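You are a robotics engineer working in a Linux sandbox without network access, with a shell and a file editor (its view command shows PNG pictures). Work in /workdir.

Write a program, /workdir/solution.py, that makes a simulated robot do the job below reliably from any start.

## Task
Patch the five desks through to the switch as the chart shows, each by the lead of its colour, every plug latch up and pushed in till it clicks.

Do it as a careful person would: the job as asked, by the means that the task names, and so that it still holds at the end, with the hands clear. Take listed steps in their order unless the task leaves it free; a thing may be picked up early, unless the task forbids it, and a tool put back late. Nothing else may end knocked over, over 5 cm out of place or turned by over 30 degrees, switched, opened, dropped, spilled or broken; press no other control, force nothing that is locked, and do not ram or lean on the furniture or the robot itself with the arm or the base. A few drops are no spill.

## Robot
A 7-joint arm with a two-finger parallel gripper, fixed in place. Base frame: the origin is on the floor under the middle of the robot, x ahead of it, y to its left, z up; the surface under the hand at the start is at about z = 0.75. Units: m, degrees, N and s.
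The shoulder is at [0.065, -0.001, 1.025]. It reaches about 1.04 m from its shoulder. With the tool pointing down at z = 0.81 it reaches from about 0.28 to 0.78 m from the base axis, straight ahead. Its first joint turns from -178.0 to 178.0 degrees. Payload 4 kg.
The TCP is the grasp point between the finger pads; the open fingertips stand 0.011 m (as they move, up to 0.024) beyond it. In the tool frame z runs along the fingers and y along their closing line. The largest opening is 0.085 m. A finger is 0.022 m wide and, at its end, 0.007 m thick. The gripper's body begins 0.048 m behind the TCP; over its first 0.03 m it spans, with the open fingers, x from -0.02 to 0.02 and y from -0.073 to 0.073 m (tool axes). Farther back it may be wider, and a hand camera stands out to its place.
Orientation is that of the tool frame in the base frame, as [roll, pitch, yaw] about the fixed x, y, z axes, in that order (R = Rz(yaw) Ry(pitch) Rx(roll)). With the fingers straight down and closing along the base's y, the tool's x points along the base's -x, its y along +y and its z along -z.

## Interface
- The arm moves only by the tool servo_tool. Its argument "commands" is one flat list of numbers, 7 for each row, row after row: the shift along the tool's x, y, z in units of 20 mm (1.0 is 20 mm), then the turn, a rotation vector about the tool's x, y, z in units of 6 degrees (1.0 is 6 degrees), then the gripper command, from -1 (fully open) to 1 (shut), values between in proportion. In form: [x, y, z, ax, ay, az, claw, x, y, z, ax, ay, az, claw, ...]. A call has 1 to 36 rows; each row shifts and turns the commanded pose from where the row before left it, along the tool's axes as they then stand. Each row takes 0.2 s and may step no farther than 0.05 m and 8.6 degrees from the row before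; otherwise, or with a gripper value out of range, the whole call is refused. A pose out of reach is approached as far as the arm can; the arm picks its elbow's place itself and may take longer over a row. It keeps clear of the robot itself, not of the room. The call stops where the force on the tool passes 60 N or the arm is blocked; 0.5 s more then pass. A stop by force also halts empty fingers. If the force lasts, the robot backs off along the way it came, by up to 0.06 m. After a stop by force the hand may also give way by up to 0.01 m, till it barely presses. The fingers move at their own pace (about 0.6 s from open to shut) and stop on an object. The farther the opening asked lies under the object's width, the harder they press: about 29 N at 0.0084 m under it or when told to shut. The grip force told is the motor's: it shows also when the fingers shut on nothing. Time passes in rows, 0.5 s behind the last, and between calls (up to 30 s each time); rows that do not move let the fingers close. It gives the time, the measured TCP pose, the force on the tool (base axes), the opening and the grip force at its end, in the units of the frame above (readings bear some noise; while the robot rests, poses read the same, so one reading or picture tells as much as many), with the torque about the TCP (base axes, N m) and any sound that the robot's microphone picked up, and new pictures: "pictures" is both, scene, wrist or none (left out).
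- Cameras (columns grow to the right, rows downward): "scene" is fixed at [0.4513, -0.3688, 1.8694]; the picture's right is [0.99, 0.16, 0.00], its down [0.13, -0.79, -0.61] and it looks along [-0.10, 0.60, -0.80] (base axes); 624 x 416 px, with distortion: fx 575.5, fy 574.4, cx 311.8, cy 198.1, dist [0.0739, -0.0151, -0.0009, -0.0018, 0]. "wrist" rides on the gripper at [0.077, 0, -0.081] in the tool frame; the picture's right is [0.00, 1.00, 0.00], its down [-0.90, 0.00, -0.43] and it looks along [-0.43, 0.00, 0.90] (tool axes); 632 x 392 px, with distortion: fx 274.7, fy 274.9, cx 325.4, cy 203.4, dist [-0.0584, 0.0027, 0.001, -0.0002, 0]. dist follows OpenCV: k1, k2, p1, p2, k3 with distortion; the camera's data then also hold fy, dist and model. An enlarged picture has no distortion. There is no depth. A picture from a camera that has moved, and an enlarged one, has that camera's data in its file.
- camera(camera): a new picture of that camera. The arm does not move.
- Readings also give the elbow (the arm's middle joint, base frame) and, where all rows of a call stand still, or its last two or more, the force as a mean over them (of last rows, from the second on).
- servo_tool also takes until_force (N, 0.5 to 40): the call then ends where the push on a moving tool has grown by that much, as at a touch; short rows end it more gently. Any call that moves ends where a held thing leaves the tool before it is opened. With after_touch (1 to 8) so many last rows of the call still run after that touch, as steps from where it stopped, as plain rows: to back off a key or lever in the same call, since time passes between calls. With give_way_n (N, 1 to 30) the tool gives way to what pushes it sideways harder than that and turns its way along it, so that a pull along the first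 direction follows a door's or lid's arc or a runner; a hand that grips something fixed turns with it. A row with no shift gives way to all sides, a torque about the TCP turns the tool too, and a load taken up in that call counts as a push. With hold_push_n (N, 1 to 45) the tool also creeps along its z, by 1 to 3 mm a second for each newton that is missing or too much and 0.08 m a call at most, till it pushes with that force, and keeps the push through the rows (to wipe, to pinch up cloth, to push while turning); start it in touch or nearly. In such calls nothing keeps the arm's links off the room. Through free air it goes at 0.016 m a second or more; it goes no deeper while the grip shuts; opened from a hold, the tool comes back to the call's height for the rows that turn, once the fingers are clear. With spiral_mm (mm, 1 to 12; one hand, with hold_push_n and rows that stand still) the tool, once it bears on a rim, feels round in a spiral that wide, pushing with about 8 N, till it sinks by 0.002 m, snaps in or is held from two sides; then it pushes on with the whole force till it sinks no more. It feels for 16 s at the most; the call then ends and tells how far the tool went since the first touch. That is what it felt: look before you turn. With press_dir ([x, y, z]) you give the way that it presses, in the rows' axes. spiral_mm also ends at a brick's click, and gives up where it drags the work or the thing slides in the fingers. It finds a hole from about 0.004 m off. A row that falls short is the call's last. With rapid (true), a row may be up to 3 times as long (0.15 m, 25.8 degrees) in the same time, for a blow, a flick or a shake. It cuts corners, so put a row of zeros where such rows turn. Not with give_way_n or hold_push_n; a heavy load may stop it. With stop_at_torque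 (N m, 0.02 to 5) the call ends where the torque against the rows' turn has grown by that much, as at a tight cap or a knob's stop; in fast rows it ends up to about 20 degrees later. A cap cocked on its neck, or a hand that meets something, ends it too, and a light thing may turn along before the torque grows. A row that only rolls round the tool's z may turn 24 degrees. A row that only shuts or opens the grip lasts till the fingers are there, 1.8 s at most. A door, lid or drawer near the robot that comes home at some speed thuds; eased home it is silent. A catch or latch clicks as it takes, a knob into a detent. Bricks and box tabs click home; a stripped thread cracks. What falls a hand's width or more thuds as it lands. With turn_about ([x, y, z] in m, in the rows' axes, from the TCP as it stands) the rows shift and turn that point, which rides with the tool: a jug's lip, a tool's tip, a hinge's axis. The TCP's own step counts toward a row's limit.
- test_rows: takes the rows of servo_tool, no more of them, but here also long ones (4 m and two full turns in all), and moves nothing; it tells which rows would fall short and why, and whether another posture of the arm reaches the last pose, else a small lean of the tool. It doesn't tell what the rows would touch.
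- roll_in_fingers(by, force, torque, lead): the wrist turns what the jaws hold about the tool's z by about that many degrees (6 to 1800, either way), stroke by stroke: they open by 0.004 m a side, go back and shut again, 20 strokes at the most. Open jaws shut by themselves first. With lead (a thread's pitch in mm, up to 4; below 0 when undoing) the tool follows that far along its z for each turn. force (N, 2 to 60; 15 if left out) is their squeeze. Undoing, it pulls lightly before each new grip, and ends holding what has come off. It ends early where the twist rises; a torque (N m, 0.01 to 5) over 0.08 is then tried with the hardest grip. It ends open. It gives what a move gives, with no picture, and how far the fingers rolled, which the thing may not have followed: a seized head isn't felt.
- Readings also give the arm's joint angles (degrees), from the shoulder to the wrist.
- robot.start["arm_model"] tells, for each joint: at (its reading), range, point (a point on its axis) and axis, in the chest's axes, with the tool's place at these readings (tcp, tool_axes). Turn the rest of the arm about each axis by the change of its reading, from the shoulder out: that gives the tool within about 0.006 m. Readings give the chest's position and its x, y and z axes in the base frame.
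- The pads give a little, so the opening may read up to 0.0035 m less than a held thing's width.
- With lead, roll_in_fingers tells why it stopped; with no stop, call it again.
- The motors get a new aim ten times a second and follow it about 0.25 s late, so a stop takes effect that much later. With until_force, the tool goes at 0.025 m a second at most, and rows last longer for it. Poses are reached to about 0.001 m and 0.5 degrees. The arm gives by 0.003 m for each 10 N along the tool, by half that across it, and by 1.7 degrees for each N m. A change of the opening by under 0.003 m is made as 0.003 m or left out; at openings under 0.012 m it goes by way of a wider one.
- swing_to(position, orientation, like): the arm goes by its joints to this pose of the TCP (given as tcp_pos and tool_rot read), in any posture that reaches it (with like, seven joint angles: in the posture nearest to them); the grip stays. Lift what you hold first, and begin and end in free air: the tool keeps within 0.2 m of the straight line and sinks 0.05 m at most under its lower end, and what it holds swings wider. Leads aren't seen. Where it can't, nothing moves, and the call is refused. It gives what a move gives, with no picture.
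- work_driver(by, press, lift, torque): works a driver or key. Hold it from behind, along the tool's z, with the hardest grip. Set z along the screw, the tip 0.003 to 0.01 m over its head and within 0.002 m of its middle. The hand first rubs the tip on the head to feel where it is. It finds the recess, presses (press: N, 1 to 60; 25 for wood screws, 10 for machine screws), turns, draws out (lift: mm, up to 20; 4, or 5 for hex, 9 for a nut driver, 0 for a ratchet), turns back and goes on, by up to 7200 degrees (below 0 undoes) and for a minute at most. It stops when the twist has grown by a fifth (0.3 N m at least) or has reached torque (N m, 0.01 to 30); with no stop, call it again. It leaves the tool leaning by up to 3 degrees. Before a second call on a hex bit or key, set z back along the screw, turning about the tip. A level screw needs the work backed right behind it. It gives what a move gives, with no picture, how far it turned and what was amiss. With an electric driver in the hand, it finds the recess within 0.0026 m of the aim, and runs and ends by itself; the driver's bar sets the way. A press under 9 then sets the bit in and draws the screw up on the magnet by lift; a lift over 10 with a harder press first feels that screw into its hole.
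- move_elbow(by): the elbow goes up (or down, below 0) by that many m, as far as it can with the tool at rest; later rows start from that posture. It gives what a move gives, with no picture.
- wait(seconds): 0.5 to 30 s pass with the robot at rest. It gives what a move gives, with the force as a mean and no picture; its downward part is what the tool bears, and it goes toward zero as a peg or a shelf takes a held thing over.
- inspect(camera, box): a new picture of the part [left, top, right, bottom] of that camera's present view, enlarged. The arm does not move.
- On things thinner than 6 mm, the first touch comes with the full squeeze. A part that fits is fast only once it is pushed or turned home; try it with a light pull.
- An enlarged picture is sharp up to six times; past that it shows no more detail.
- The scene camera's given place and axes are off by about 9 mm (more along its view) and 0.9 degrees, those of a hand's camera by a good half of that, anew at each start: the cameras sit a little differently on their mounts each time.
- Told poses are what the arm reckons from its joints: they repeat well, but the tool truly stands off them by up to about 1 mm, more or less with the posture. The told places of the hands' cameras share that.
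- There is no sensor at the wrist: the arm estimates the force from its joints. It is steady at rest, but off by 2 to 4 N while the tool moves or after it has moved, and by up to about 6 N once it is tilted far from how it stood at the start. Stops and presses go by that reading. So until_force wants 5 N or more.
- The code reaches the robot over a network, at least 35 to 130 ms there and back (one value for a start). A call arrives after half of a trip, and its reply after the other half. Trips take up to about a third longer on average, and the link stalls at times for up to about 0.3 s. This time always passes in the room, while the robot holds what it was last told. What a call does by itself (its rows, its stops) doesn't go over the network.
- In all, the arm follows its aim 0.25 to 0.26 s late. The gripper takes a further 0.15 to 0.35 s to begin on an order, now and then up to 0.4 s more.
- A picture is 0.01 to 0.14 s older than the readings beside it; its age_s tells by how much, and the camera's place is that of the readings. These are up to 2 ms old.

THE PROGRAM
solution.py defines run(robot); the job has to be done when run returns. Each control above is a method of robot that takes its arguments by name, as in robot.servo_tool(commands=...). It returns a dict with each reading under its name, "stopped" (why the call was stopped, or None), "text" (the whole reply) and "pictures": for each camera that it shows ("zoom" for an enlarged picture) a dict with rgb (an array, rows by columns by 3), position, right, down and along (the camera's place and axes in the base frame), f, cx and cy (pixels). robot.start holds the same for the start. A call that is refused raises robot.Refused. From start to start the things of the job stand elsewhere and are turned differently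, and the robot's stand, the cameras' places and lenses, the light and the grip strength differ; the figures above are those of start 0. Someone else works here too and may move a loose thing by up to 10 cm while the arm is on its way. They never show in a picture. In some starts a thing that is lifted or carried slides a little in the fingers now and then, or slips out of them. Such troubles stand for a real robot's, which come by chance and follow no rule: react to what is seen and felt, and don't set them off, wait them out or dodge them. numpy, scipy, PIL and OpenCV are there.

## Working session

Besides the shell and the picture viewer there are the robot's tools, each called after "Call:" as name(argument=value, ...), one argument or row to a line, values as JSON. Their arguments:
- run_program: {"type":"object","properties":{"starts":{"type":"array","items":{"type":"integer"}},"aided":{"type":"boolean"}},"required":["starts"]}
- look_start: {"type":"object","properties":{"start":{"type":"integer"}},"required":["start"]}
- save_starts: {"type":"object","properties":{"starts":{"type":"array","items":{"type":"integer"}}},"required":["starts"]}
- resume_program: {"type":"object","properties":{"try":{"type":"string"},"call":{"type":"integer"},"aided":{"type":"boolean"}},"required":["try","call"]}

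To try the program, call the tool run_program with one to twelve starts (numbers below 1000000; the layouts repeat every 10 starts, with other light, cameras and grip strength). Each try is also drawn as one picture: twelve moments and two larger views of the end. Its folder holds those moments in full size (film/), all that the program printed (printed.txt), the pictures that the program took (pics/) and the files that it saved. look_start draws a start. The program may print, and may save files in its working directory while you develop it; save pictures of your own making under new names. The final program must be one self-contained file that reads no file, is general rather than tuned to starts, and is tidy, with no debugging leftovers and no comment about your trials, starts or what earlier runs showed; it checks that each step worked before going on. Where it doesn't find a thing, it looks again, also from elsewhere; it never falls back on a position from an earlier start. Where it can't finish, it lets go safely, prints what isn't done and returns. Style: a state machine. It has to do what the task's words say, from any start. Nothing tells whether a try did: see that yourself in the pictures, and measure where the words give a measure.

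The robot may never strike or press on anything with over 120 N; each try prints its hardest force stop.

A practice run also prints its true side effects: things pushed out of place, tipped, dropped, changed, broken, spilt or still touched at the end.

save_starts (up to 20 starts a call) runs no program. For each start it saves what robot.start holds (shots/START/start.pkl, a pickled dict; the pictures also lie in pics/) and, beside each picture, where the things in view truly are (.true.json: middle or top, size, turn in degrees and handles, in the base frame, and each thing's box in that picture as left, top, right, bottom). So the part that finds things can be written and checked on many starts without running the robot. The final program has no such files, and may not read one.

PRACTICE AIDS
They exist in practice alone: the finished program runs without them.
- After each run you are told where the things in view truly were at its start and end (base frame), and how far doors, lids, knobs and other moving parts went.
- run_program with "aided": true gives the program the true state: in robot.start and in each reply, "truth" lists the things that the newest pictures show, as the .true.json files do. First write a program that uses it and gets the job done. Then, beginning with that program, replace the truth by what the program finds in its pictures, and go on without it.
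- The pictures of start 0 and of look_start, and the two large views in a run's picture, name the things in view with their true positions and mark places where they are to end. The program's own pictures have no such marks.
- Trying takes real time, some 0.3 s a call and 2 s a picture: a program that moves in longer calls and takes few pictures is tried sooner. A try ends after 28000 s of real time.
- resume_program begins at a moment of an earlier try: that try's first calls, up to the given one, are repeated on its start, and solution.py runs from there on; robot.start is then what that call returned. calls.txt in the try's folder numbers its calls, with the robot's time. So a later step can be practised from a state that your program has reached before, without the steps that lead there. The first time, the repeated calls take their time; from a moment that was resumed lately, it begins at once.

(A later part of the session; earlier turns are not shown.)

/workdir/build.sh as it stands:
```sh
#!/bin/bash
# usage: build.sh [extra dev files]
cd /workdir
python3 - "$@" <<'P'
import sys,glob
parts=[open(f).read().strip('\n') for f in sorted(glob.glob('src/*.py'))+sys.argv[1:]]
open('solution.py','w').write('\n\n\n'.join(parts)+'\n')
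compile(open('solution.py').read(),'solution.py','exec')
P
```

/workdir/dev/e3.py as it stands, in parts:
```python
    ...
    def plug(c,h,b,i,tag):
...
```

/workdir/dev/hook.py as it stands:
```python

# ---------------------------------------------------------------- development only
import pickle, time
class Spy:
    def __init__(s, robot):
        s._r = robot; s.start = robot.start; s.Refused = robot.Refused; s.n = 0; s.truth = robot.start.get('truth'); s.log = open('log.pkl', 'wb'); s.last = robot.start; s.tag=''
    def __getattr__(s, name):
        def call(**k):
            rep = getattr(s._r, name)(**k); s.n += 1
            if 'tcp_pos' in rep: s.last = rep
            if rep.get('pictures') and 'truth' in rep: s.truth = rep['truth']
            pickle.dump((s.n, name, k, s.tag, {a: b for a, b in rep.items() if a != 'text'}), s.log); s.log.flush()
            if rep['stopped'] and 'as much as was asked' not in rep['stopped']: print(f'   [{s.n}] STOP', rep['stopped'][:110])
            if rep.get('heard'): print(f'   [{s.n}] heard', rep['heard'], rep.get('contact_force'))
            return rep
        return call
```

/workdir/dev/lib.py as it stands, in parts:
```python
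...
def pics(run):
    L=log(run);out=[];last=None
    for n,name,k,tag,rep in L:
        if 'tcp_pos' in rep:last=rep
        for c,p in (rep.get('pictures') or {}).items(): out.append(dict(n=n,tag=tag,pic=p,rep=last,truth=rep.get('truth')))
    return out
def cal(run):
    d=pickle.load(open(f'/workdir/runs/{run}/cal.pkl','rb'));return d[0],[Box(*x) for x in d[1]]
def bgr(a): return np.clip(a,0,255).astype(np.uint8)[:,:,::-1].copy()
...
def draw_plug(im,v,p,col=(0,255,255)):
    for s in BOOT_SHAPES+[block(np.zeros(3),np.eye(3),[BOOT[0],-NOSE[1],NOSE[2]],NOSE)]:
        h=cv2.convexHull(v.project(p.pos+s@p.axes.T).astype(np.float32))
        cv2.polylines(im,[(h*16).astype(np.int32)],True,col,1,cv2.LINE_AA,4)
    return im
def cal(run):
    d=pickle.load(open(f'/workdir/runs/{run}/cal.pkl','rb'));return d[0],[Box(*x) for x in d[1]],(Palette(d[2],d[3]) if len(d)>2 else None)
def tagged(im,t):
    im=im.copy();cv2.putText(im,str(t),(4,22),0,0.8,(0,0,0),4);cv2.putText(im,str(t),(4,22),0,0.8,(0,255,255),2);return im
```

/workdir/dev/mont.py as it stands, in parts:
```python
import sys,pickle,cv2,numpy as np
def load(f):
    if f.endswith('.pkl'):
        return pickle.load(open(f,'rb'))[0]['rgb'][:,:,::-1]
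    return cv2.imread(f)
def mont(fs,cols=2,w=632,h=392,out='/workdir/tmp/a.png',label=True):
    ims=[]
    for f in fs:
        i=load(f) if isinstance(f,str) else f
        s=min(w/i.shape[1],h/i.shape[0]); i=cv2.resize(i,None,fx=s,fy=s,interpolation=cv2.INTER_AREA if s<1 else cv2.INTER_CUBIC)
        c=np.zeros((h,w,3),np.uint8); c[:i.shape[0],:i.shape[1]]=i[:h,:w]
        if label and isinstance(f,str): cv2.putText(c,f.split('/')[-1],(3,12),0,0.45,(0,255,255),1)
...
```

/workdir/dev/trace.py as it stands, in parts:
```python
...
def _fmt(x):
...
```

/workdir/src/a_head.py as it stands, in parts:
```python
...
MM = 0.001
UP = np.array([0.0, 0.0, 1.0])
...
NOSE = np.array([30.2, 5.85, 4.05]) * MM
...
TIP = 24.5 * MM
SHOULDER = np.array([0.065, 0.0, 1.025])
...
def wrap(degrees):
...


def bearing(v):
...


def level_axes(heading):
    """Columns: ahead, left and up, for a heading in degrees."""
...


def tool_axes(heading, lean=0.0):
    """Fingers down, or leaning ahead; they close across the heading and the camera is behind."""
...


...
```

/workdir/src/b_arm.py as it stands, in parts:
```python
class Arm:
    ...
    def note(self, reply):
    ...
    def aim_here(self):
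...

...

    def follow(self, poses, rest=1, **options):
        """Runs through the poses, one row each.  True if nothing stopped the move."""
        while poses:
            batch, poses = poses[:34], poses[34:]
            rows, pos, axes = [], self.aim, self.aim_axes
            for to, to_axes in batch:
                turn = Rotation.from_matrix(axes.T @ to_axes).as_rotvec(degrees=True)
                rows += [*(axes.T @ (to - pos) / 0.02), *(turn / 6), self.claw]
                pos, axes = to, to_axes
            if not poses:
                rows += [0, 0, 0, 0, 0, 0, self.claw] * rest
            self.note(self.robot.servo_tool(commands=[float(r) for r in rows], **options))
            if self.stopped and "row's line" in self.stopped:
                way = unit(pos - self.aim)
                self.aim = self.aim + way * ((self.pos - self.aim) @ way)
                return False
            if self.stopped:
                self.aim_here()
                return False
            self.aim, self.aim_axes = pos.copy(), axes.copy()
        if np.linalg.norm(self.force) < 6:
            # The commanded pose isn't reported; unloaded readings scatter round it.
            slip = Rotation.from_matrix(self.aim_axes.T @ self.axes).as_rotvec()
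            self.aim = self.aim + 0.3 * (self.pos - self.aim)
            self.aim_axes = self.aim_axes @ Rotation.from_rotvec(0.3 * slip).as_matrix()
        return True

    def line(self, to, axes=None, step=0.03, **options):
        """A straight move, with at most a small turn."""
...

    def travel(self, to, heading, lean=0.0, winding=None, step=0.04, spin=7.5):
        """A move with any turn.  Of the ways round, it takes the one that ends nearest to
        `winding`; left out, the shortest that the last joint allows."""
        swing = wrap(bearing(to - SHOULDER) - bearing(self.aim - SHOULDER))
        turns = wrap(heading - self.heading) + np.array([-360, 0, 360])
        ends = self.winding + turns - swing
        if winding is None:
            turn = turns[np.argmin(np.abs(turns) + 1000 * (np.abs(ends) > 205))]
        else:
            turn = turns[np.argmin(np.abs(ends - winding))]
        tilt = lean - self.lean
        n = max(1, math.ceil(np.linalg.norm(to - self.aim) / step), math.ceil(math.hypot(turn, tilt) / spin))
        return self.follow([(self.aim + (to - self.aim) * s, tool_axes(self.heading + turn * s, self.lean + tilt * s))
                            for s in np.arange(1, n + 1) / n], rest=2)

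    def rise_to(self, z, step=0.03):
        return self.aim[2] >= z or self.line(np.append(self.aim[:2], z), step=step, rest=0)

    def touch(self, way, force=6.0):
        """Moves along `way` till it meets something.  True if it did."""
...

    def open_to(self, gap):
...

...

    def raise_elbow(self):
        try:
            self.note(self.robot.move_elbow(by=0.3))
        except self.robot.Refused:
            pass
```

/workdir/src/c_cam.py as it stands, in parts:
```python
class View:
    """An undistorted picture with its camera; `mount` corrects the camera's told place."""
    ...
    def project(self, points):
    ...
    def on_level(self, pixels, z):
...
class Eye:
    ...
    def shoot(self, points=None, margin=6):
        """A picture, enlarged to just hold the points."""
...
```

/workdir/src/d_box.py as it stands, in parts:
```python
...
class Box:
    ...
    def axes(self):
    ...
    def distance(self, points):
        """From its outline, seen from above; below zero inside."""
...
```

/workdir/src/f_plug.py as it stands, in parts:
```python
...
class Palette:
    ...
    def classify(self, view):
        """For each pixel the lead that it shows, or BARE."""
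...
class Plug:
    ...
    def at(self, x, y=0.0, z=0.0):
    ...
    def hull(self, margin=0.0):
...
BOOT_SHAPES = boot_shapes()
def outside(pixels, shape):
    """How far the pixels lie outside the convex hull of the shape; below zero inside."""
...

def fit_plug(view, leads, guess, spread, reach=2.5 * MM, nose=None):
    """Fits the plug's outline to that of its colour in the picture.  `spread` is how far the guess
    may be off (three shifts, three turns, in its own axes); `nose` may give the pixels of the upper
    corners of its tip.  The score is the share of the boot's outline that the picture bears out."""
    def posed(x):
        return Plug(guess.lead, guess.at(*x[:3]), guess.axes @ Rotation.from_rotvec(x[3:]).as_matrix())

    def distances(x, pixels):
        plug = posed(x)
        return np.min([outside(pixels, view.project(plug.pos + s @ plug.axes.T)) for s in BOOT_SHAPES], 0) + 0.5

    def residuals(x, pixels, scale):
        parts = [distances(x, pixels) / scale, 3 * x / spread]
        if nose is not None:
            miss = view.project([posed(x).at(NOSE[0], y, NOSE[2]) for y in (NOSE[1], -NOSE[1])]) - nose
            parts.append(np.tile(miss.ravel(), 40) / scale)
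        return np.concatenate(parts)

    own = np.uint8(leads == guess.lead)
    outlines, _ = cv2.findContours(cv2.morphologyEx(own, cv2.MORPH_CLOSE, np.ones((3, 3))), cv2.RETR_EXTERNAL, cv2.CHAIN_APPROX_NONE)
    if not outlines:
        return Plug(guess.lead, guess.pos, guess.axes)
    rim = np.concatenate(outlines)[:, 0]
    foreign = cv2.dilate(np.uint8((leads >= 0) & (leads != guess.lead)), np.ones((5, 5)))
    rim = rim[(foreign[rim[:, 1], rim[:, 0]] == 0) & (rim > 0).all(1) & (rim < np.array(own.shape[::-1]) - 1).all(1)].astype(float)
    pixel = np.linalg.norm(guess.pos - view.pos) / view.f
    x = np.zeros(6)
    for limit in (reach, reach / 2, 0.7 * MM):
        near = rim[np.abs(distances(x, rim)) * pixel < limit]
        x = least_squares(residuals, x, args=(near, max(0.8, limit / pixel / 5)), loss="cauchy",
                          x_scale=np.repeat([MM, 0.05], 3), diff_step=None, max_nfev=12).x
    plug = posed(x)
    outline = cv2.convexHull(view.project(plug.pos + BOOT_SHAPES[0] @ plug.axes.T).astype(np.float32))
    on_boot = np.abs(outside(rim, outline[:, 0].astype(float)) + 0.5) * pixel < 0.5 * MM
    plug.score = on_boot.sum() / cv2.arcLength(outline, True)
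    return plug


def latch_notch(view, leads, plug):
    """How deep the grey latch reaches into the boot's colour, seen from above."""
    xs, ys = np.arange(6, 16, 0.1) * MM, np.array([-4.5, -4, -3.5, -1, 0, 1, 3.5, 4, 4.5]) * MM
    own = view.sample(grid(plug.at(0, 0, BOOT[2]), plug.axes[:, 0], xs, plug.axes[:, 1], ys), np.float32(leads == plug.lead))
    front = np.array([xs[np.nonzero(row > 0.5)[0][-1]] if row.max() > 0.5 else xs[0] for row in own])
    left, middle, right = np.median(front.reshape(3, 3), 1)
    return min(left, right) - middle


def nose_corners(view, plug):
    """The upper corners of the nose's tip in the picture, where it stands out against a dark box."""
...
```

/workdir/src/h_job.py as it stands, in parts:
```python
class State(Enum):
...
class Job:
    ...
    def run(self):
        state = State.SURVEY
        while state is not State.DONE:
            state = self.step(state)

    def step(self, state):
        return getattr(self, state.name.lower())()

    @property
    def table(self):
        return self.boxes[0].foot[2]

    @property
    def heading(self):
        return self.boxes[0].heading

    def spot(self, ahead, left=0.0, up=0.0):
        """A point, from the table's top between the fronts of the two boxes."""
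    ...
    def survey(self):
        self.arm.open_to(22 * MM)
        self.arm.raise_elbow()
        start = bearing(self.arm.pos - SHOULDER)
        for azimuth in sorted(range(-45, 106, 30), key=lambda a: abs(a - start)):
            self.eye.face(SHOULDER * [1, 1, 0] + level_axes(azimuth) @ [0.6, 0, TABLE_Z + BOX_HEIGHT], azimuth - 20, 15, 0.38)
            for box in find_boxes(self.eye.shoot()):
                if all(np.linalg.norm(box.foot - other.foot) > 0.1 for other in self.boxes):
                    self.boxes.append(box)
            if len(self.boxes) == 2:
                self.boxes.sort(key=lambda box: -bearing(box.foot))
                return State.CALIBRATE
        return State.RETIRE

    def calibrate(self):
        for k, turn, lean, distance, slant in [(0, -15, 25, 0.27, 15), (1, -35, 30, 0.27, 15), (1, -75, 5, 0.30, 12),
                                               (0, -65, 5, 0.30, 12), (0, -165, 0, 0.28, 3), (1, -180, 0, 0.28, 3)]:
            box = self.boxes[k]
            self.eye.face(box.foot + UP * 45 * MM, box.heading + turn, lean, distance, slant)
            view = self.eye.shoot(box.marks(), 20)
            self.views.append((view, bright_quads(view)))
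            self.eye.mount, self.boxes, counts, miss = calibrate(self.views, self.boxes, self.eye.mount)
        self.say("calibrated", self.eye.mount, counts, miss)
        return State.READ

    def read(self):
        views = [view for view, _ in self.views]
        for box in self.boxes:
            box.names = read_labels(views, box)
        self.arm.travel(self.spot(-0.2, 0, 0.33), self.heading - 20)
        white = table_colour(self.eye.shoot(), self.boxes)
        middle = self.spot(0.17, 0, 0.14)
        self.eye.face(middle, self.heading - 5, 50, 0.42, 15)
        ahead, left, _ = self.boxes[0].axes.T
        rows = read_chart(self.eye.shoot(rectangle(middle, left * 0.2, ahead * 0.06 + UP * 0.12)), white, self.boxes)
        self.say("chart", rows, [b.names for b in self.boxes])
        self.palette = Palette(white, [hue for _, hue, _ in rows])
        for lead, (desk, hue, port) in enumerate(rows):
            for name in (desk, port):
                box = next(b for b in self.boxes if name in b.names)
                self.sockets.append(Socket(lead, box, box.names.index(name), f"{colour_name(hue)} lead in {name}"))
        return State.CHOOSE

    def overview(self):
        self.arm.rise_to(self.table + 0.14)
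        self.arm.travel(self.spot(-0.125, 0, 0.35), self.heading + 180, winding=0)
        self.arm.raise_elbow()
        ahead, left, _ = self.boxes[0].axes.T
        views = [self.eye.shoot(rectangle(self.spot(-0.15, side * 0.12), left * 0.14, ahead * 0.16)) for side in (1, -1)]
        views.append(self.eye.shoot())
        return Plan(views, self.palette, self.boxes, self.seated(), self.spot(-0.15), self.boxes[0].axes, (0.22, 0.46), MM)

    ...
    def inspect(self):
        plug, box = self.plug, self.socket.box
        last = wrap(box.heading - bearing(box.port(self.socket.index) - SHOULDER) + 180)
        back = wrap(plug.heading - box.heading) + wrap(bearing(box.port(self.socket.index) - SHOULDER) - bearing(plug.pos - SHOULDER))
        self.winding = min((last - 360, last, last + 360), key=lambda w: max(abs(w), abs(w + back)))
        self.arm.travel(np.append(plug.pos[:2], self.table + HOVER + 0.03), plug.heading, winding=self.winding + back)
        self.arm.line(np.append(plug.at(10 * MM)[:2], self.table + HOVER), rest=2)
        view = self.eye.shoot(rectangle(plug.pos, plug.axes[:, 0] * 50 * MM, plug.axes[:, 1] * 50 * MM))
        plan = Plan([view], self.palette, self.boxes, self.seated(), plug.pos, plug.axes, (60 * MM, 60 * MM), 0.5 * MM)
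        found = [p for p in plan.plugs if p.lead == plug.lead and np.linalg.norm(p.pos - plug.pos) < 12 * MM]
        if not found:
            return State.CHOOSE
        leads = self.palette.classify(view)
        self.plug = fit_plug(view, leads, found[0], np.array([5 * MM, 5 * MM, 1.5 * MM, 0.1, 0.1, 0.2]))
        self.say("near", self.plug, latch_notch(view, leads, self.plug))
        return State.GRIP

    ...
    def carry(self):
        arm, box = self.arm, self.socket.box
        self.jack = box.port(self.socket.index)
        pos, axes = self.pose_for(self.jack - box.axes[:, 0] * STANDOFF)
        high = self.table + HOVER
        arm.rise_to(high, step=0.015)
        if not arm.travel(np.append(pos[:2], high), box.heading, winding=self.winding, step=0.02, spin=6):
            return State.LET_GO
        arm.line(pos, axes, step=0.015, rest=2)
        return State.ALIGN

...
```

Call:
run_program(
  starts=[0,5],
)

```text
start 0: the program ran to its end; ended at 76 s after 18 calls; force stops 0; side effects: none; picture: runs/009_start0/film.png
truly, at the start (base frame, m): yellow patch lead middle [0.587, 0.305, 0.753]; yellow plug middle [0.453, 0.385, 0.756], turned 62.0 degrees; yellow plug middle [0.472, 0.422, 0.756], turned 62.0 degrees; blue patch lead middle [0.447, 0.111, 0.753]; blue plug middle [0.34, 0.232, 0.756], turned 34.0 degrees; blue plug middle [0.375, 0.255, 0.756], turned 34.0 degrees; red patch lead middle [0.26, 0.569, 0.753]; red plug middle [0.363, 0.444, 0.756], turned -133.0 degrees; red plug middle [0.392, 0.475, 0.756], turned -133.0 degrees; green patch lead middle [0.116, 0.514, 0.753]; green plug middle [0.257, 0.434, 0.756], turned -112.0 degrees; green plug middle [0.272, 0.473, 0.756], turned -112.0 degrees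; orange patch lead middle [0.147, 0.363, 0.752]; orange plug middle [0.287, 0.282, 0.756], turned -113.0 degrees; orange plug middle [0.303, 0.321, 0.756], turned -113.0 degrees
truly, at the end (base frame, m): yellow patch lead middle [0.587, 0.305, 0.753]; yellow plug middle [0.453, 0.385, 0.756], turned 62.0 degrees; yellow plug middle [0.472, 0.422, 0.756], turned 62.0 degrees; blue patch lead middle [0.447, 0.111, 0.753]; blue plug middle [0.34, 0.232, 0.756], turned 34.0 degrees; blue plug middle [0.375, 0.255, 0.756], turned 34.0 degrees; red patch lead middle [0.26, 0.569, 0.753]; red plug middle [0.363, 0.444, 0.756], turned -133.0 degrees; red plug middle [0.392, 0.475, 0.756], turned -133.0 degrees; green patch lead middle [0.116, 0.514, 0.753]; green plug middle [0.257, 0.434, 0.756], turned -112.0 degrees; green plug middle [0.272, 0.473, 0.756], turned -112.0 degrees; orange patch lead middle [0.147, 0.363, 0.752]; orange plug middle [0.287, 0.282, 0.756], turned -113.0 degrees; orange plug middle [0.303, 0.321, 0.756], turned -113.0 degrees; patch chart middle [0.615, 0.625, 0.883], turned -45.0 degrees
83.66503136442658 [81.3, 6.9, -1.6, 88.2, 0.2, 84.8, 96.9]
refused 0.42 1.12 0 it found no way there; nothing moved
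ok 0.42 1.12 0 [102.5, 15.0, 27.1, 76.6, 173.2, -89.8, 7.5] 15.2 orce: 0.0
joint angles: [102.5, 15.0, 27.1, 76.6, 173.2, -89.8, 7.5]
elbow: [0.042, 0.1099, 1.43]
chest position: [-0.0, 0.0002, 1.0248]
chest axes: [[1.0, 0.0, 0.0], [0.0, 1.0, 0.0], [0.0, 0.0, 1.0]]
(-0.165, 0, 0.35, 0) [71.0, 21.3, 43.2, 74.9, 165.7, -89.0, 15.3] [0.1179, 0.1461, 1.415] [ 0.5 -0.9  0.7] 17.8 8
(-0.1, 0.1, 0.1, -110) [86.5, 51.6, 59.7, 88.1, 133.4, -67.9, -82.9] [0.089, 0.332, 1.2822] [ 0.1 -0.8 -0.1] 21.8 15
(-0.05, 0.25, 0.1, 0) [82.7, 53.8, 34.3, 64.4, 151.0, -70.0, -5.0] [0.1099, 0.3378, 1.2712] [ 0.3  0.2 -0.2] 25.8 15
(-0.165, 0, 0.35, 0) [70.5, 21.4, 42.6, 74.7, 165.6, -89.2, 15.3] [0.119, 0.146, 1.4152] [ 0.7 -0.5 -0.2] 28.8 10
(-0.1, -0.1, 0.1, 110) [46.6, 41.9, 24.3, 86.2, 160.7, -56.0, 138.0] [0.2591, 0.202, 1.336] [ 0.1  0.7 -0.8] 32.8 15
(-0.05, 0.25, 0.1, 0) [89.2, 57.7, 50.6, 65.1, 137.6, -74.7, 2.7] [0.0728, 0.358, 1.2448] [-0.2  0.  -0.7] 36.8 15
(-0.165, 0, 0.35, 0) [80.9, 26.0, 62.6, 75.2, 157.1, -91.9, 23.2] [0.0991, 0.1858, 1.4] [ 0.3 -0.5 -0.8] 39.8 10
(-0.28, 0, 0.1, -110) [94.7, 46.0, 82.2, 124.6, 126.1, -61.8, -47.4] [0.046, 0.3071, 1.313] [-0.2  0.8 -0.7] 43.8 15
(-0.05, -0.25, 0.1, 0) [38.5, 57.6, 45.4, 61.7, 141.3, -74.5, 47.1] [0.3449, 0.2169, 1.246] [-0.8 -0.8 -1.1] 47.8 15
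(-0.165, 0, 0.35, 0) [78.5, 24.5, 57.5, 75.2, 159.3, -90.9, 21.1] [0.1041, 0.174, 1.4058] [ 0.2 -0.6 -0.6] 50.7 10
(-0.28, 0, 0.1, 150) [56.2, 21.9, 18.0, 123.9, 168.3, -35.6, 165.0] [0.153, 0.1292, 1.4151] [-0.2  0.6 -1. ] 55.9 21
(-0.05, -0.25, 0.1, 0) [40.9, 59.5, 52.2, 61.9, 135.6, -76.7, 49.8] [0.3411, 0.2329, 1.234] [-0.4 -0.6 -1.3] 60.9 20
(-0.28, 0, 0.1, -150) [95.8, 57.8, 94.5, 125.0, 119.2, -75.6, -78.4] [0.0359, 0.359, 1.243] [ 0.1  0.4 -0.2] 65.9 20
(-0.165, 0, 0.35, 0) [81.9, 26.9, 65.1, 75.0, 155.9, -92.5, 24.2] [0.097, 0.1921, 1.3972] [ 0.6  0.1 -0.4] 70.9 20
[55.6, 19.1, 18.7, 74.1, 174.2, -87.8, 7.1]
(-0.05, 0.25, 0.1, 0) [80.3, 52.5, 28.2, 64.7, 156.1, -68.1, -7.7] [0.122, 0.33, 1.2791] [ 0.1  0.2 -0.1] 76.4 10

start 5: the program ran to its end; ended at 73 s after 17 calls; force stops 0; side effects: none; picture: runs/009_start5/film.png
truly, at the start (base frame, m): yellow patch lead middle [0.603, -0.126, 0.753]; yellow plug middle [0.546, 0.02, 0.756], turned 24.0 degrees; yellow plug middle [0.584, 0.037, 0.756], turned 24.0 degrees; blue patch lead middle [0.37, -0.124, 0.752]; blue plug middle [0.434, 0.024, 0.756], turned -31.0 degrees; blue plug middle [0.47, 0.003, 0.756], turned -31.0 degrees; red patch lead middle [0.632, 0.365, 0.753]; red plug middle [0.608, 0.21, 0.756], turned 169.0 degrees; red plug middle [0.649, 0.202, 0.756], turned 169.0 degrees; green patch lead middle [0.475, 0.395, 0.754]; green plug middle [0.472, 0.235, 0.756], turned -175.0 degrees; green plug middle [0.499, 0.234, 0.756], turned -178.0 degrees; orange patch lead middle [0.427, 0.279, 0.753]; orange plug middle [0.399, 0.116, 0.756], turned 177.0 degrees; orange plug middle [0.441, 0.122, 0.756], turned 176.0 degrees
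truly, at the end (base frame, m): yellow patch lead middle [0.603, -0.126, 0.753]; yellow plug middle [0.546, 0.02, 0.756], turned 24.0 degrees; yellow plug middle [0.584, 0.037, 0.756], turned 24.0 degrees; blue plug middle [0.47, 0.003, 0.756], turned -31.0 degrees; red patch lead middle [0.632, 0.365, 0.753]; red plug middle [0.608, 0.21, 0.756], turned 169.0 degrees; red plug middle [0.649, 0.202, 0.756], turned 169.0 degrees; green patch lead middle [0.475, 0.395, 0.754]; green plug middle [0.472, 0.235, 0.756], turned -175.0 degrees; green plug middle [0.499, 0.234, 0.756], turned -178.0 degrees; orange patch lead middle [0.427, 0.279, 0.753]; orange plug middle [0.399, 0.116, 0.756], turned 177.0 degrees; orange plug middle [0.441, 0.122, 0.756], turned 176.0 degrees; patch chart middle [0.875, 0.084, 0.883], turned -90.0 degrees
-12.394677579211931 [12.2, 17.1, 34.3, 83.4, -9.6, 82.4, -157.8]
ok 0.42 1.12 0 [-34.9, 18.4, -33.2, 73.8, -170.0, -90.8, -9.4] 12.4 joint angles: [-34.9, 18.4, -33.2, 73.8, -170.0, -90.8, -9.4]
elbow: [0.1628, -0.0788, 1.4252]
chest position: [-0.0001, 0.0001, 1.0247]
chest axes: [[1.0, 0.0, 0.0], [0.0, 1.0, 0.0], [0.0, 0.0, 1.0]]
(-0.165, 0, 0.35, 0) [-31.7, 20.5, -36.3, 75.6, -168.1, -87.7, -3.3] [0.1788, -0.081, 1.42] [-0.3  0.4 -0.2] 13.8 2
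(-0.1, 0.1, 0.1, -110) [-11.0, 40.4, -25.9, 91.5, -158.8, -52.7, -132.2] [0.325, -0.0581, 1.347] [ 0.  -0.3 -0.2] 17.8 15
(-0.05, 0.25, 0.1, 0) [-3.2, 56.7, -49.6, 71.3, -137.6, -70.5, -46.7] [0.408, -0.027, 1.2601] [ 0.2 -0.4 -1. ] 21.8 15
(-0.165, 0, 0.35, 0) [-46.4, 29.2, -66.8, 75.3, -153.3, -91.9, -16.4] [0.1911, -0.151, 1.395] [-0.4  0.6 -0.3] 24.8 10
(-0.1, -0.1, 0.1, 110) [-52.1, 65.1, -76.7, 85.4, -116.2, -79.9, 82.1] [0.2849, -0.305, 1.2079] [ 0.7 -0.4 -0.8] 28.8 15
(-0.05, 0.25, 0.1, 0) [-4.0, 57.5, -51.9, 71.2, -135.6, -71.4, -48.1] [0.4108, -0.0319, 1.255] [ 1.  -0.2 -0.5] 32.8 15
(-0.165, 0, 0.35, 0) [-47.8, 31.2, -71.4, 75.3, -150.5, -93.0, -19.0] [0.196, -0.1639, 1.388] [-0.4 -0.6 -0.7] 35.9 10
(-0.28, 0, 0.1, -110) [-36.9, 24.7, -34.3, 124.5, -157.1, -37.0, -123.4] [0.1939, -0.1091, 1.4092] [ 0.2 -0.3 -0.6] 39.9 15
(-0.05, -0.25, 0.1, 0) [-49.3, 63.6, -55.0, 57.9, -131.7, -78.3, 4.4] [0.2979, -0.289, 1.217] [ 0.5  0.  -0.7] 43.9 15
(-0.165, 0, 0.35, 0) [-46.9, 30.5, -69.2, 74.9, -151.8, -92.8, -17.7] [0.195, -0.1579, 1.3911] [ 0.2  0.2 -0.3] 46.9 10
(-0.28, 0, 0.1, 150) [-60.3, 65.6, -95.3, 124.2, -113.1, -80.6, 86.8] [0.238, -0.3372, 1.204] [-0.5 -0.7 -0.8] 51.9 20
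(-0.05, -0.25, 0.1, 0) [-51.1, 67.3, -64.9, 57.5, -122.7, -83.0, 1.0] [0.295, -0.306, 1.1919] [-0.4  0.3 -0.4] 57.1 21
(-0.28, 0, 0.1, -150) [-39.0, 25.4, -37.2, 124.6, -154.9, -37.4, -165.8] [0.193, -0.1169, 1.4071] [ 0.3  0.  -1. ] 62.3 21
(-0.165, 0, 0.35, 0) [-49.8, 39.4, -86.5, 75.1, -140.1, -99.1, -28.0] [0.22, -0.208, 1.354] [ 0.  -0.5 -0.9] 67.3 20
[-34.7, 21.6, -41.3, 75.4, -166.0, -88.0, -5.2]
(-0.05, 0.25, 0.1, 0) [3.7, 51.2, -32.1, 71.6, -152.7, -64.7, -37.6] [0.3859, 0.0148, 1.2909] [ 0.2 -0.1 -1.1] 72.8 10
```

```bash
cd /workdir && python3 - <<'E'
s=open('src/b_arm.py').read()
a=s.index('    @property\n    def winding');b=s.index('    def follow')
s=s[:a]+s[b:]
a=s.index('    def travel');b=s.index('    def rise_to')
s=s[:a]+'''    def travel(self, to, heading, lean=0.0, step=0.04, spin=7.5):
        """A move with any turn.  The hand never turns through the heading that faces the robot."""
        before, after = bearing(self.aim - SHOULDER), bearing(to - SHOULDER)
        turn = wrap(heading - after) - wrap(self.heading - before) + wrap(after - before)
        tilt = lean - self.lean
        n = max(1, math.ceil(np.linalg.norm(to - self.aim) / step), math.ceil(math.hypot(turn, tilt) / spin))
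        return self.follow([(self.aim + (to - self.aim) * s, tool_axes(self.heading + turn * s, self.lean + tilt * s))
                            for s in np.arange(1, n + 1) / n], rest=2)

'''+s[b:]
s=s.replace('''    def raise_elbow(self):''','''    def flip_wrist(self):
        """Takes the posture in which the last joint is mid-range when the camera is behind the fingers."""
        azimuth = bearing(self.pos - SHOULDER)
        first = 1 if self.joints[2] > 0 else -1
        for reach, height, lean in ((0.42, 1.12, 0), (0.5, 1.15, 20), (0.35, 1.2, 10), (0.58, 1.25, 50)):
            for side in (first, -first):
                pos = SHOULDER * [1, 1, 0] + level_axes(azimuth) @ [reach, 0, height]
                rot = Rotation.from_matrix(tool_axes(azimuth, lean)).as_euler("xyz", degrees=True)
                like = [azimuth + side * 20, 25, side * 30, 85, side * 160, -75, 0]
                try:
                    self.note(self.robot.swing_to(position=pos.tolist(), orientation=rot.tolist(), like=like))
                except self.robot.Refused:
                    continue
                self.aim_here()
                if self.joints[5] < 0:
                    return True
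        return False

    def raise_elbow(self):''')
open('src/b_arm.py','w').write(s)
s=open('src/h_job.py').read()
s=s.replace("""        self.arm.raise_elbow()
        start =""","""        self.arm.flip_wrist()
        start =""")
s=s.replace("azimuth - 20, 15, 0.38)","azimuth, 15, 0.38)")
a=s.index("        for k, turn, lean, distance, slant in");b=s.index("            box = self.boxes[k]")
s=s[:a]+"""        for k, turn, lean, distance, slant in [(0, 0, 25, 0.27, 15), (0, 80, 0, 0.28, 12), (0, -65, 5, 0.30, 12),
                                               (1, -90, 0, 0.28, 12), (1, 0, 30, 0.27, 15), (1, 60, 5, 0.30, 12)]:
"""+s[b:]
s=s.replace("self.arm.travel(self.spot(-0.2, 0, 0.33), self.heading - 20)","self.arm.travel(self.spot(-0.165, 0, 0.35), self.heading)")
s=s.replace("self.heading - 5, 50","self.heading, 50")
s=s.replace("self.arm.travel(self.spot(-0.125, 0, 0.35), self.heading + 180, winding=0)\n        self.arm.raise_elbow()","self.arm.travel(self.spot(-0.165, 0, 0.35), self.heading)")
a=s.index("        last = wrap(box.heading");b=s.index("        self.arm.travel(np.append(plug.pos[:2]")
s=s[:a]+s[b:]
s=s.replace(", winding=self.winding + back)",")").replace(" winding=self.winding,","")
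open('src/h_job.py','w').write(s)
E
cat > dev/e8.py <<'E'
class X(Dev):
    def choose(s):
        arm=s.arm;A=s.boxes[0].axes;ahead=A[:,0]
        plan=s.overview()
        for p in plan.plugs: print(_fmt(p),np.round((p.pos-s.spot(0))@A*1e3))
        def loc(): return np.round((arm.pos-s.spot(0,0,TIP))@A*1e3,1)
        y=0.235
        for gap,turn,ds in[(0.020,90,(20,25,30,35,40,45,50)),(0.0,0,(12,15,18,21))]:
            arm.open_to(gap)
            for d in ds:
                arm.travel(s.spot(-d*MM,y,0.095),s.heading+turn)
                arm.touch(-UP*0.075);print(gap,turn,d,loc(),arm.gap)
                arm.rise_to(s.table+0.095)
        p=min([p for p in plan.plugs if p.score>0.75],key=lambda p:min(b.distance(p.pos) for b in s.boxes))
        l=(p.pos-s.spot(0))@A
        arm.travel(s.spot(min(l[0],-0.021),l[1],0.095),s.heading)
        s.eye.shoot(p.hull(0.05))
        arm.touch(-UP*0.075);print('on plug',loc(),arm.force@A)
        arm.line(arm.aim-UP*0.0015);print(loc(),arm.force@A)
        s.eye.shoot(p.hull(0.05))
        for k in range(3):
            arm.line(arm.aim-ahead*0.02,step=0.005);print(loc(),arm.force@A)
            s.eye.shoot(p.hull(0.08))
        arm.rise_to(s.table+0.1);s.overview()
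        return State.DONE
def run(robot):
    j = X(Spy(robot)); j.states = open('states.pkl', 'wb'); j.run()
E
./build.sh dev/hook.py dev/trace.py dev/e8.py
```

```text
(no output)
```

Call:
run_program(
  starts=[2],
)

```text
start 2: the program ran to its end; ended at 157 s after 81 calls; force stops 0; side effects: none; picture: runs/010_start2/film.png
truly, at the start (base frame, m): yellow patch lead middle [0.67, 0.162, 0.754]; yellow plug middle [0.581, 0.294, 0.756], turned 24.0 degrees; yellow plug middle [0.604, 0.31, 0.756], turned 33.0 degrees; blue patch lead middle [0.578, 0.153, 0.754]; blue plug middle [0.431, 0.199, 0.756], turned 56.0 degrees; blue plug middle [0.437, 0.244, 0.756], turned 63.0 degrees; red patch lead middle [0.224, 0.513, 0.755]; red plug middle [0.362, 0.427, 0.756], turned -112.0 degrees; red plug middle [0.378, 0.467, 0.757], turned -115.0 degrees; green patch lead middle [0.252, 0.547, 0.753]; green plug middle [0.269, 0.382, 0.756], turned -164.0 degrees; green plug middle [0.337, 0.407, 0.758], turned -161.0 degrees; orange patch lead middle [0.163, 0.35, 0.752]; orange plug middle [0.294, 0.256, 0.756], turned -118.0 degrees; orange plug middle [0.314, 0.293, 0.756], turned -118.0 degrees
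truly, at the end (base frame, m): yellow patch lead middle [0.668, 0.158, 0.754]; yellow plug middle [0.555, 0.275, 0.756], turned 37.0 degrees; yellow plug middle [0.6, 0.307, 0.756], turned 34.0 degrees; blue patch lead middle [0.577, 0.152, 0.753]; blue plug middle [0.43, 0.199, 0.756], turned 56.0 degrees; blue plug middle [0.437, 0.244, 0.756], turned 63.0 degrees; red patch lead middle [0.224, 0.513, 0.755]; red plug middle [0.362, 0.427, 0.756], turned -112.0 degrees; red plug middle [0.378, 0.467, 0.757], turned -115.0 degrees; green patch lead middle [0.252, 0.547, 0.753]; green plug middle [0.269, 0.382, 0.756], turned -164.0 degrees; green plug middle [0.337, 0.407, 0.758], turned -161.0 degrees; orange patch lead middle [0.163, 0.35, 0.752]; orange plug middle [0.294, 0.256, 0.756], turned -118.0 degrees; orange plug middle [0.314, 0.293, 0.756], turned -118.0 degrees
    [20] calibrated [-0.0032 -0.0058  0.0052  0.0025  0.0049  0.0035] [24, 24] 0.1931
    [24] chart [('007', 48.8437721699338, '2'), ('008', 218.1750697340255, '1'), ('009', 1.9283833166255673, '4'), ('010', 137.44722980048155, '3'), ('012', 25.669766768970106, '6')] [['007', '008', '009', '010', '011', '012'], ['1', '2', '3', '4', '5', '6']]
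P0(0.5841,0.2897,0.7563 y110.0 p0.0 r0.0 s0.88) [ -46. -142.    6.]
P0(0.6067,0.3067,0.7563 y120.0 p0.0 r0.0 s0.85) [ -18. -146.    6.]
P1(0.4360,0.1972,0.7563 y145.0 p0.0 r0.0 s0.93) [-216. -102.    6.]
P1(0.4415,0.2425,0.7563 y150.0 p0.0 r0.0 s0.91) [-180.  -74.    6.]
P2(0.3560,0.4289,0.7563 y-20.0 p0.0 r0.0 s0.89) [-108.  118.    6.]
P2(0.3714,0.4700,0.7563 y-25.0 p0.0 r0.0 s0.86) [-68. 136.   6.]
P3(0.2670,0.3876,0.7563 y-75.0 p0.0 r0.0 s0.92) [-200.  152.    6.]
P3(0.3348,0.4161,0.7563 y-70.0 p0.0 r0.0 s0.90) [-132.  124.    6.]
P4(0.2887,0.2590,0.7563 y-30.0 p0.0 r0.0 s0.93) [-276.   46.    6.]
P4(0.3083,0.2958,0.7563 y-30.0 p0.0 r0.0 s0.93) [-236.   58.    6.]
0.02 90 20 [-20.5 235.5  53.8] 0.0216
0.02 90 25 [-25.1 235.8  20.8] 0.0216
0.02 90 30 [-29.4 234.9  18.9] 0.0216
0.02 90 35 [-34.7 235.   16.3] 0.0216
0.02 90 40 [-39.6 235.8  13.7] 0.0216
0.02 90 45 [-45.  235.2   4.6] 0.0216
0.02 90 50 [-50.  234.7   0. ] 0.0163
0.0 0 12 [-12.5 235.7  17.6] 0.0
0.0 0 15 [-15.4 235.3  -0.6] 0.0
0.0 0 18 [-18.  235.3  -0.6] 0.0
0.0 0 21 [-21.6 235.3  -0.7] 0.0
on plug [ -21.3 -145.4   11.3] [-0.6362  0.0729  1.2   ]
[ -21.3 -145.4   11.3] [-1.6251  0.3591  3.9   ]
[ -41.  -145.4   11.4] [ 0.9185 -0.2153  3.3   ]
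[ -60.4 -145.5   11.2] [2.7613 1.0512 4.5   ]
[ -81.  -145.7   11.3] [ 2.9655 -1.2829  4.4   ]
    [80] CHOOSE -> DONE
```

```bash
cd /workdir && python3 - <<'E'
exec(open('/workdir/dev/lib.py').read())
P=[p for p in pics('010_start2') if p['n']>25]
print([p['n'] for p in P])
mont([tagged(bgr(p['pic']['rgb']*1.2),p['n']) for p in P[2:]],3,560,348)
E
```

```text
[26, 27, 28, 65, 68, 70, 72, 74, 78, 79, 80]
```

View /workdir/tmp/a.png

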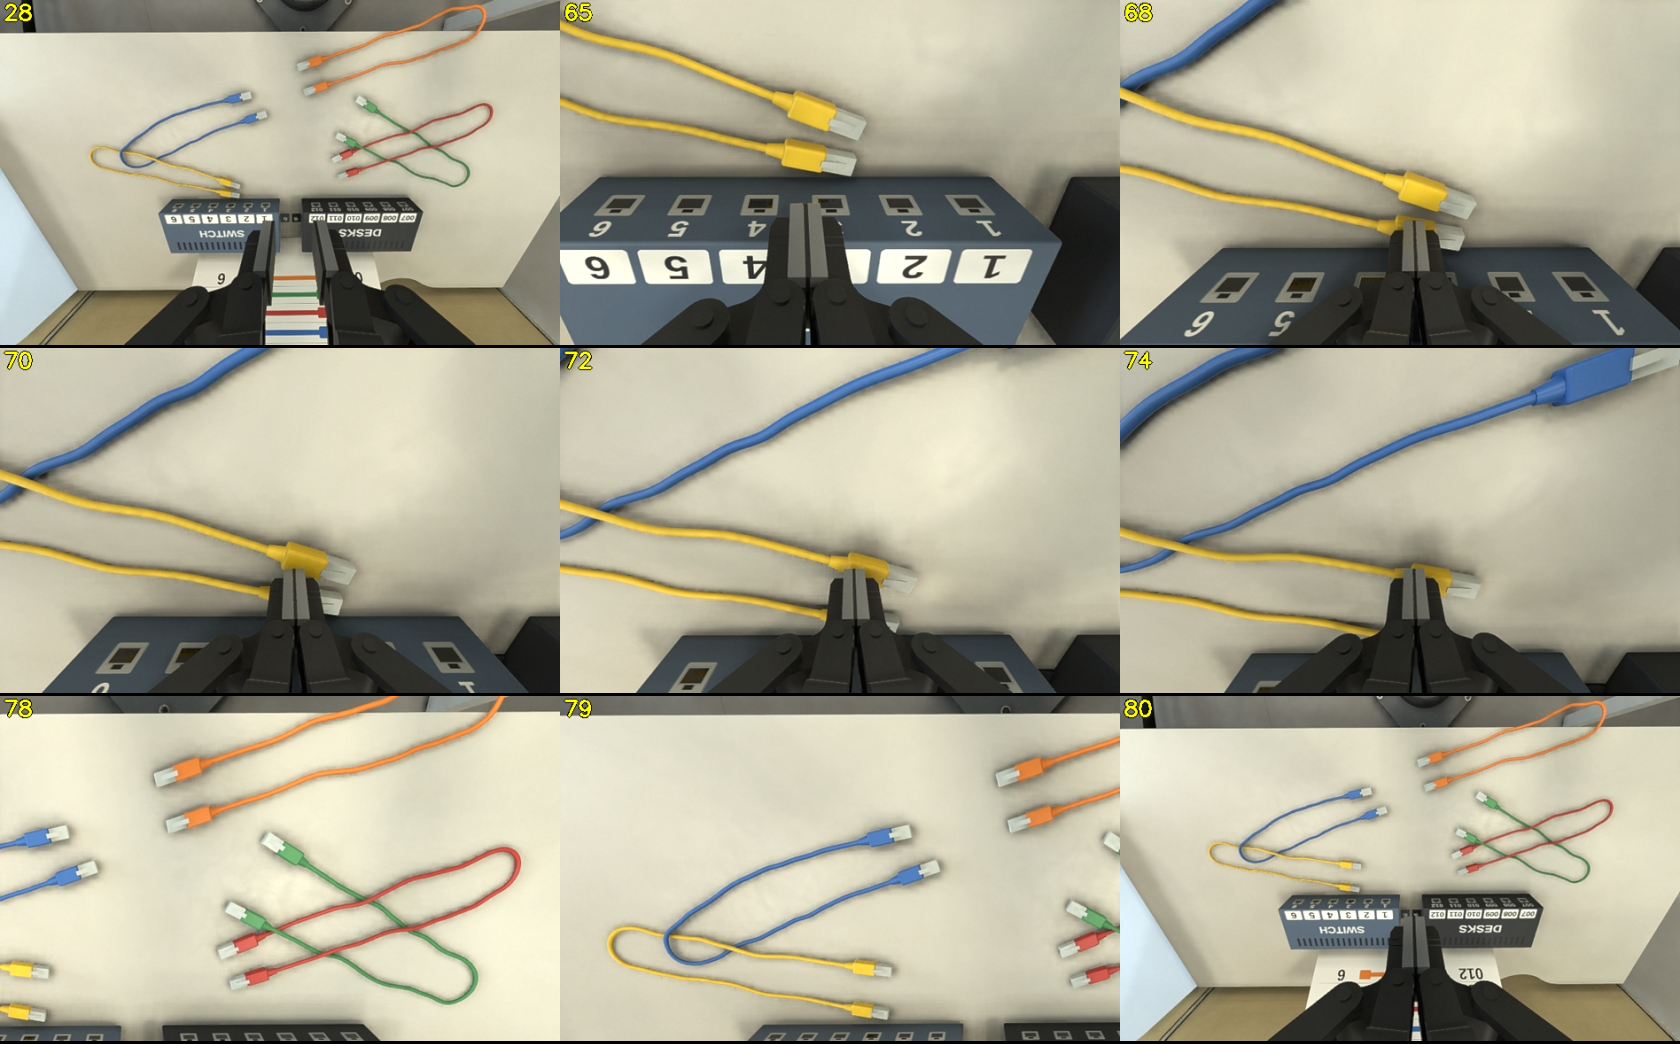

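```bash
cd /workdir && python3 - <<'E'
s=open('src/f_plug.py').read()
a=s.index('def fit_plug');b=s.index('def latch_notch')
s=s[:a]+'''def fit_plug(view, leads, guess, spread, reach=2.5 * MM, nose=None):
    """Fits the plug's outline to that of its colour in the picture.  `spread` is how far the guess
    may be off (three shifts, three turns, in its own axes); `nose` may give the pixels of the upper
    corners of its tip.  The score is the share of the boot's outline that the picture bears out."""
    def posed(x):
        return Plug(guess.lead, guess.at(*x[:3]), guess.axes @ Rotation.from_rotvec(x[3:6]).as_matrix())

    def distances(x, pixels):
        plug = posed(x)
        return np.min([outside(pixels, view.project(plug.pos + s @ plug.axes.T)) for s in BOOT_SHAPES], 0) * pixel + x[6]

    def residuals(x, pixels, limit):
        misses = np.tanh(distances(x, pixels) / limit) * limit / (0.2 * MM) * math.sqrt(pixel / (8 * MM))
        parts = [misses, x[:6] / spread, [x[6] / (0.3 * MM)]]
        if nose is not None:
            tip = view.project([posed(x).at(NOSE[0], y, NOSE[2]) for y in (NOSE[1], -NOSE[1])])
            parts.append((tip - nose).ravel() * pixel / (0.07 * MM))
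        return np.concatenate(parts)

    own = np.uint8(leads == guess.lead)
    outlines, _ = cv2.findContours(cv2.morphologyEx(own, cv2.MORPH_CLOSE, np.ones((3, 3))), cv2.RETR_LIST, cv2.CHAIN_APPROX_NONE)
    if not outlines:
        return Plug(guess.lead, guess.pos, guess.axes)
    rim = np.concatenate(outlines)[:, 0]
    foreign = cv2.dilate(np.uint8((leads >= 0) & (leads != guess.lead)), np.ones((5, 5)))
    rim = rim[(foreign[rim[:, 1], rim[:, 0]] == 0) & (rim > 0).all(1) & (rim < np.array(own.shape[::-1]) - 1).all(1)].astype(float)
    pixel = (guess.pos - view.pos) @ view.axes[:, 2] / view.f
    x = np.zeros(7)
    for limit in (reach, reach / 2, 0.6 * MM):
        near = rim[np.abs(distances(x, rim)) < 1.5 * limit]
        x = least_squares(residuals, x, args=(near, limit), x_scale=[MM, MM, MM, 0.05, 0.05, 0.05, MM], max_nfev=12).x
    plug = posed(x)
    outline = cv2.convexHull(view.project(plug.pos + BOOT_SHAPES[0] @ plug.axes.T).astype(np.float32))
    on_boot = np.abs(outside(rim, outline[:, 0].astype(float)) * pixel + x[6]) < 0.5 * MM
    plug.score = on_boot.sum() / cv2.arcLength(outline, True)
    plug.bias = x[6]
    return plug


'''+s[b:]
open('src/f_plug.py','w').write(s)
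E
cat >> dev/lib.py <<'E'
def states(run):
    out=[];f=open(f'/workdir/runs/{run}/states.pkl','rb')
    while True:
        try: out.append(pickle.load(f))
        except Exception: return out
def rot(rep): return Rotation.from_euler('xyz',rep['tool_rot'],degrees=True).as_matrix()
np.set_printoptions(precision=2,suppress=True,linewidth=200)
E
cat > dev/fit1.py <<'E'
exec(open('/workdir/dev/lib.py').read())
run=sys.argv[1];P=pics(run);m,B,pal=cal(run);S=states(run);ims=[]
for p in P:
    if p['tag']!='ALIGN':continue
    st=[s for s in S if s[0]<p['n']][-1];held=st[2]['held'];R=rot(p['rep']);pos=np.array(p['rep']['tcp_pos'])
    g=Plug(st[2]['plug']['lead'],pos+R@held[0],R@held[1]);v=View(p['pic'],m);L=pal.classify(v);nose=nose_corners(v,g)
    w=np.linalg.norm(np.diff(v.on_level(nose,g.pos[2]+NOSE[2]),axis=0))
    t=min([t for t in p['truth'] if 'plug' in t['name']],key=lambda t:np.linalg.norm(t['centre']-g.pos))
    print(p['n'],'width',round(w*1e3,2),'truth',(t['centre']-g.at(3.9e-3))@g.axes*1e3,end=' ')
    for sp in ([2*MM,1*MM,2*MM,.02,.08,.02],[2*MM,1*MM,.1*MM,.02,.08,.02]):
        t0=time.time();f=fit_plug(v,L,g,np.array(sp),nose=nose)
        print('|',(f.pos-g.pos)@g.axes*1e3,Rotation.from_matrix(g.axes.T@f.axes).as_rotvec(degrees=True),round(f.score,2),round(f.bias*1e3,2),end=' ')
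    print(round(time.time()-t0,2))
    im=cv2.resize(bgr(v.rgb*1.4),None,fx=3,fy=3,interpolation=cv2.INTER_CUBIC);v.f*=3;v.centre=v.centre*3+1
    draw_plug(im,v,f);ims.append(im[:,740:1160])
mont(ims[:4],4,420,1176)
E
python3 dev/fit1.py 008_start0
```

```text
41 width 11.95 truth [-1.39  0.52 -0.64] | [-2.24 -0.02  1.07] [0.22 0.94 0.21] 0.73 0.35 | [-1.46 -0.04  0.01] [0.22 0.17 0.23] 0.74 0.29 0.04
65 width 11.87 truth [ 0.1   1.55 -0.45] | [-0.46  0.16 -0.74] [ 0.33 -3.96  0.38] 0.72 0.28 | [-0.99  0.17 -0.01] [ 0.33 -3.34  0.37] 0.72 0.33 0.04
90 width 12.0 truth [-1.01  0.52  0.03] | [-1.41  0.19  1.53] [0.52 0.87 0.79] 0.64 0.27 | [-0.28  0.15  0.02] [ 0.53 -0.25  0.83] 0.65 0.19 0.04
126 width 11.89 truth [-0.26  1.33 -0.43] | [-1.32  0.25  0.6 ] [0.17 0.45 0.2 ] 0.77 0.3 | [-0.87  0.24  0.01] [0.18 0.03 0.21] 0.81 0.26 0.05
150 width 11.89 truth [-0.41  1.62  0.17] | [-0.82  0.01  0.61] [0.5  0.01 0.68] 0.81 0.29 | [-0.36 -0.01  0.01] [ 0.5  -0.44  0.7 ] 0.82 0.25 0.05
174 width 11.86 truth [-0.6   1.26 -1.22] | [-1.69  0.46  1.08] [0.51 1.35 0.87] 0.61 0.16 | [-0.91  0.43  0.01] [0.53 0.54 0.9 ] 0.62 0.11 0.06
197 width 11.87 truth [-0.95  0.49 -1.36] | [-1.81  0.09  0.99] [0.57 1.31 0.92] 0.67 0.18 | [-1.11  0.07  0.01] [0.57 0.61 0.95] 0.68 0.13 0.05
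```

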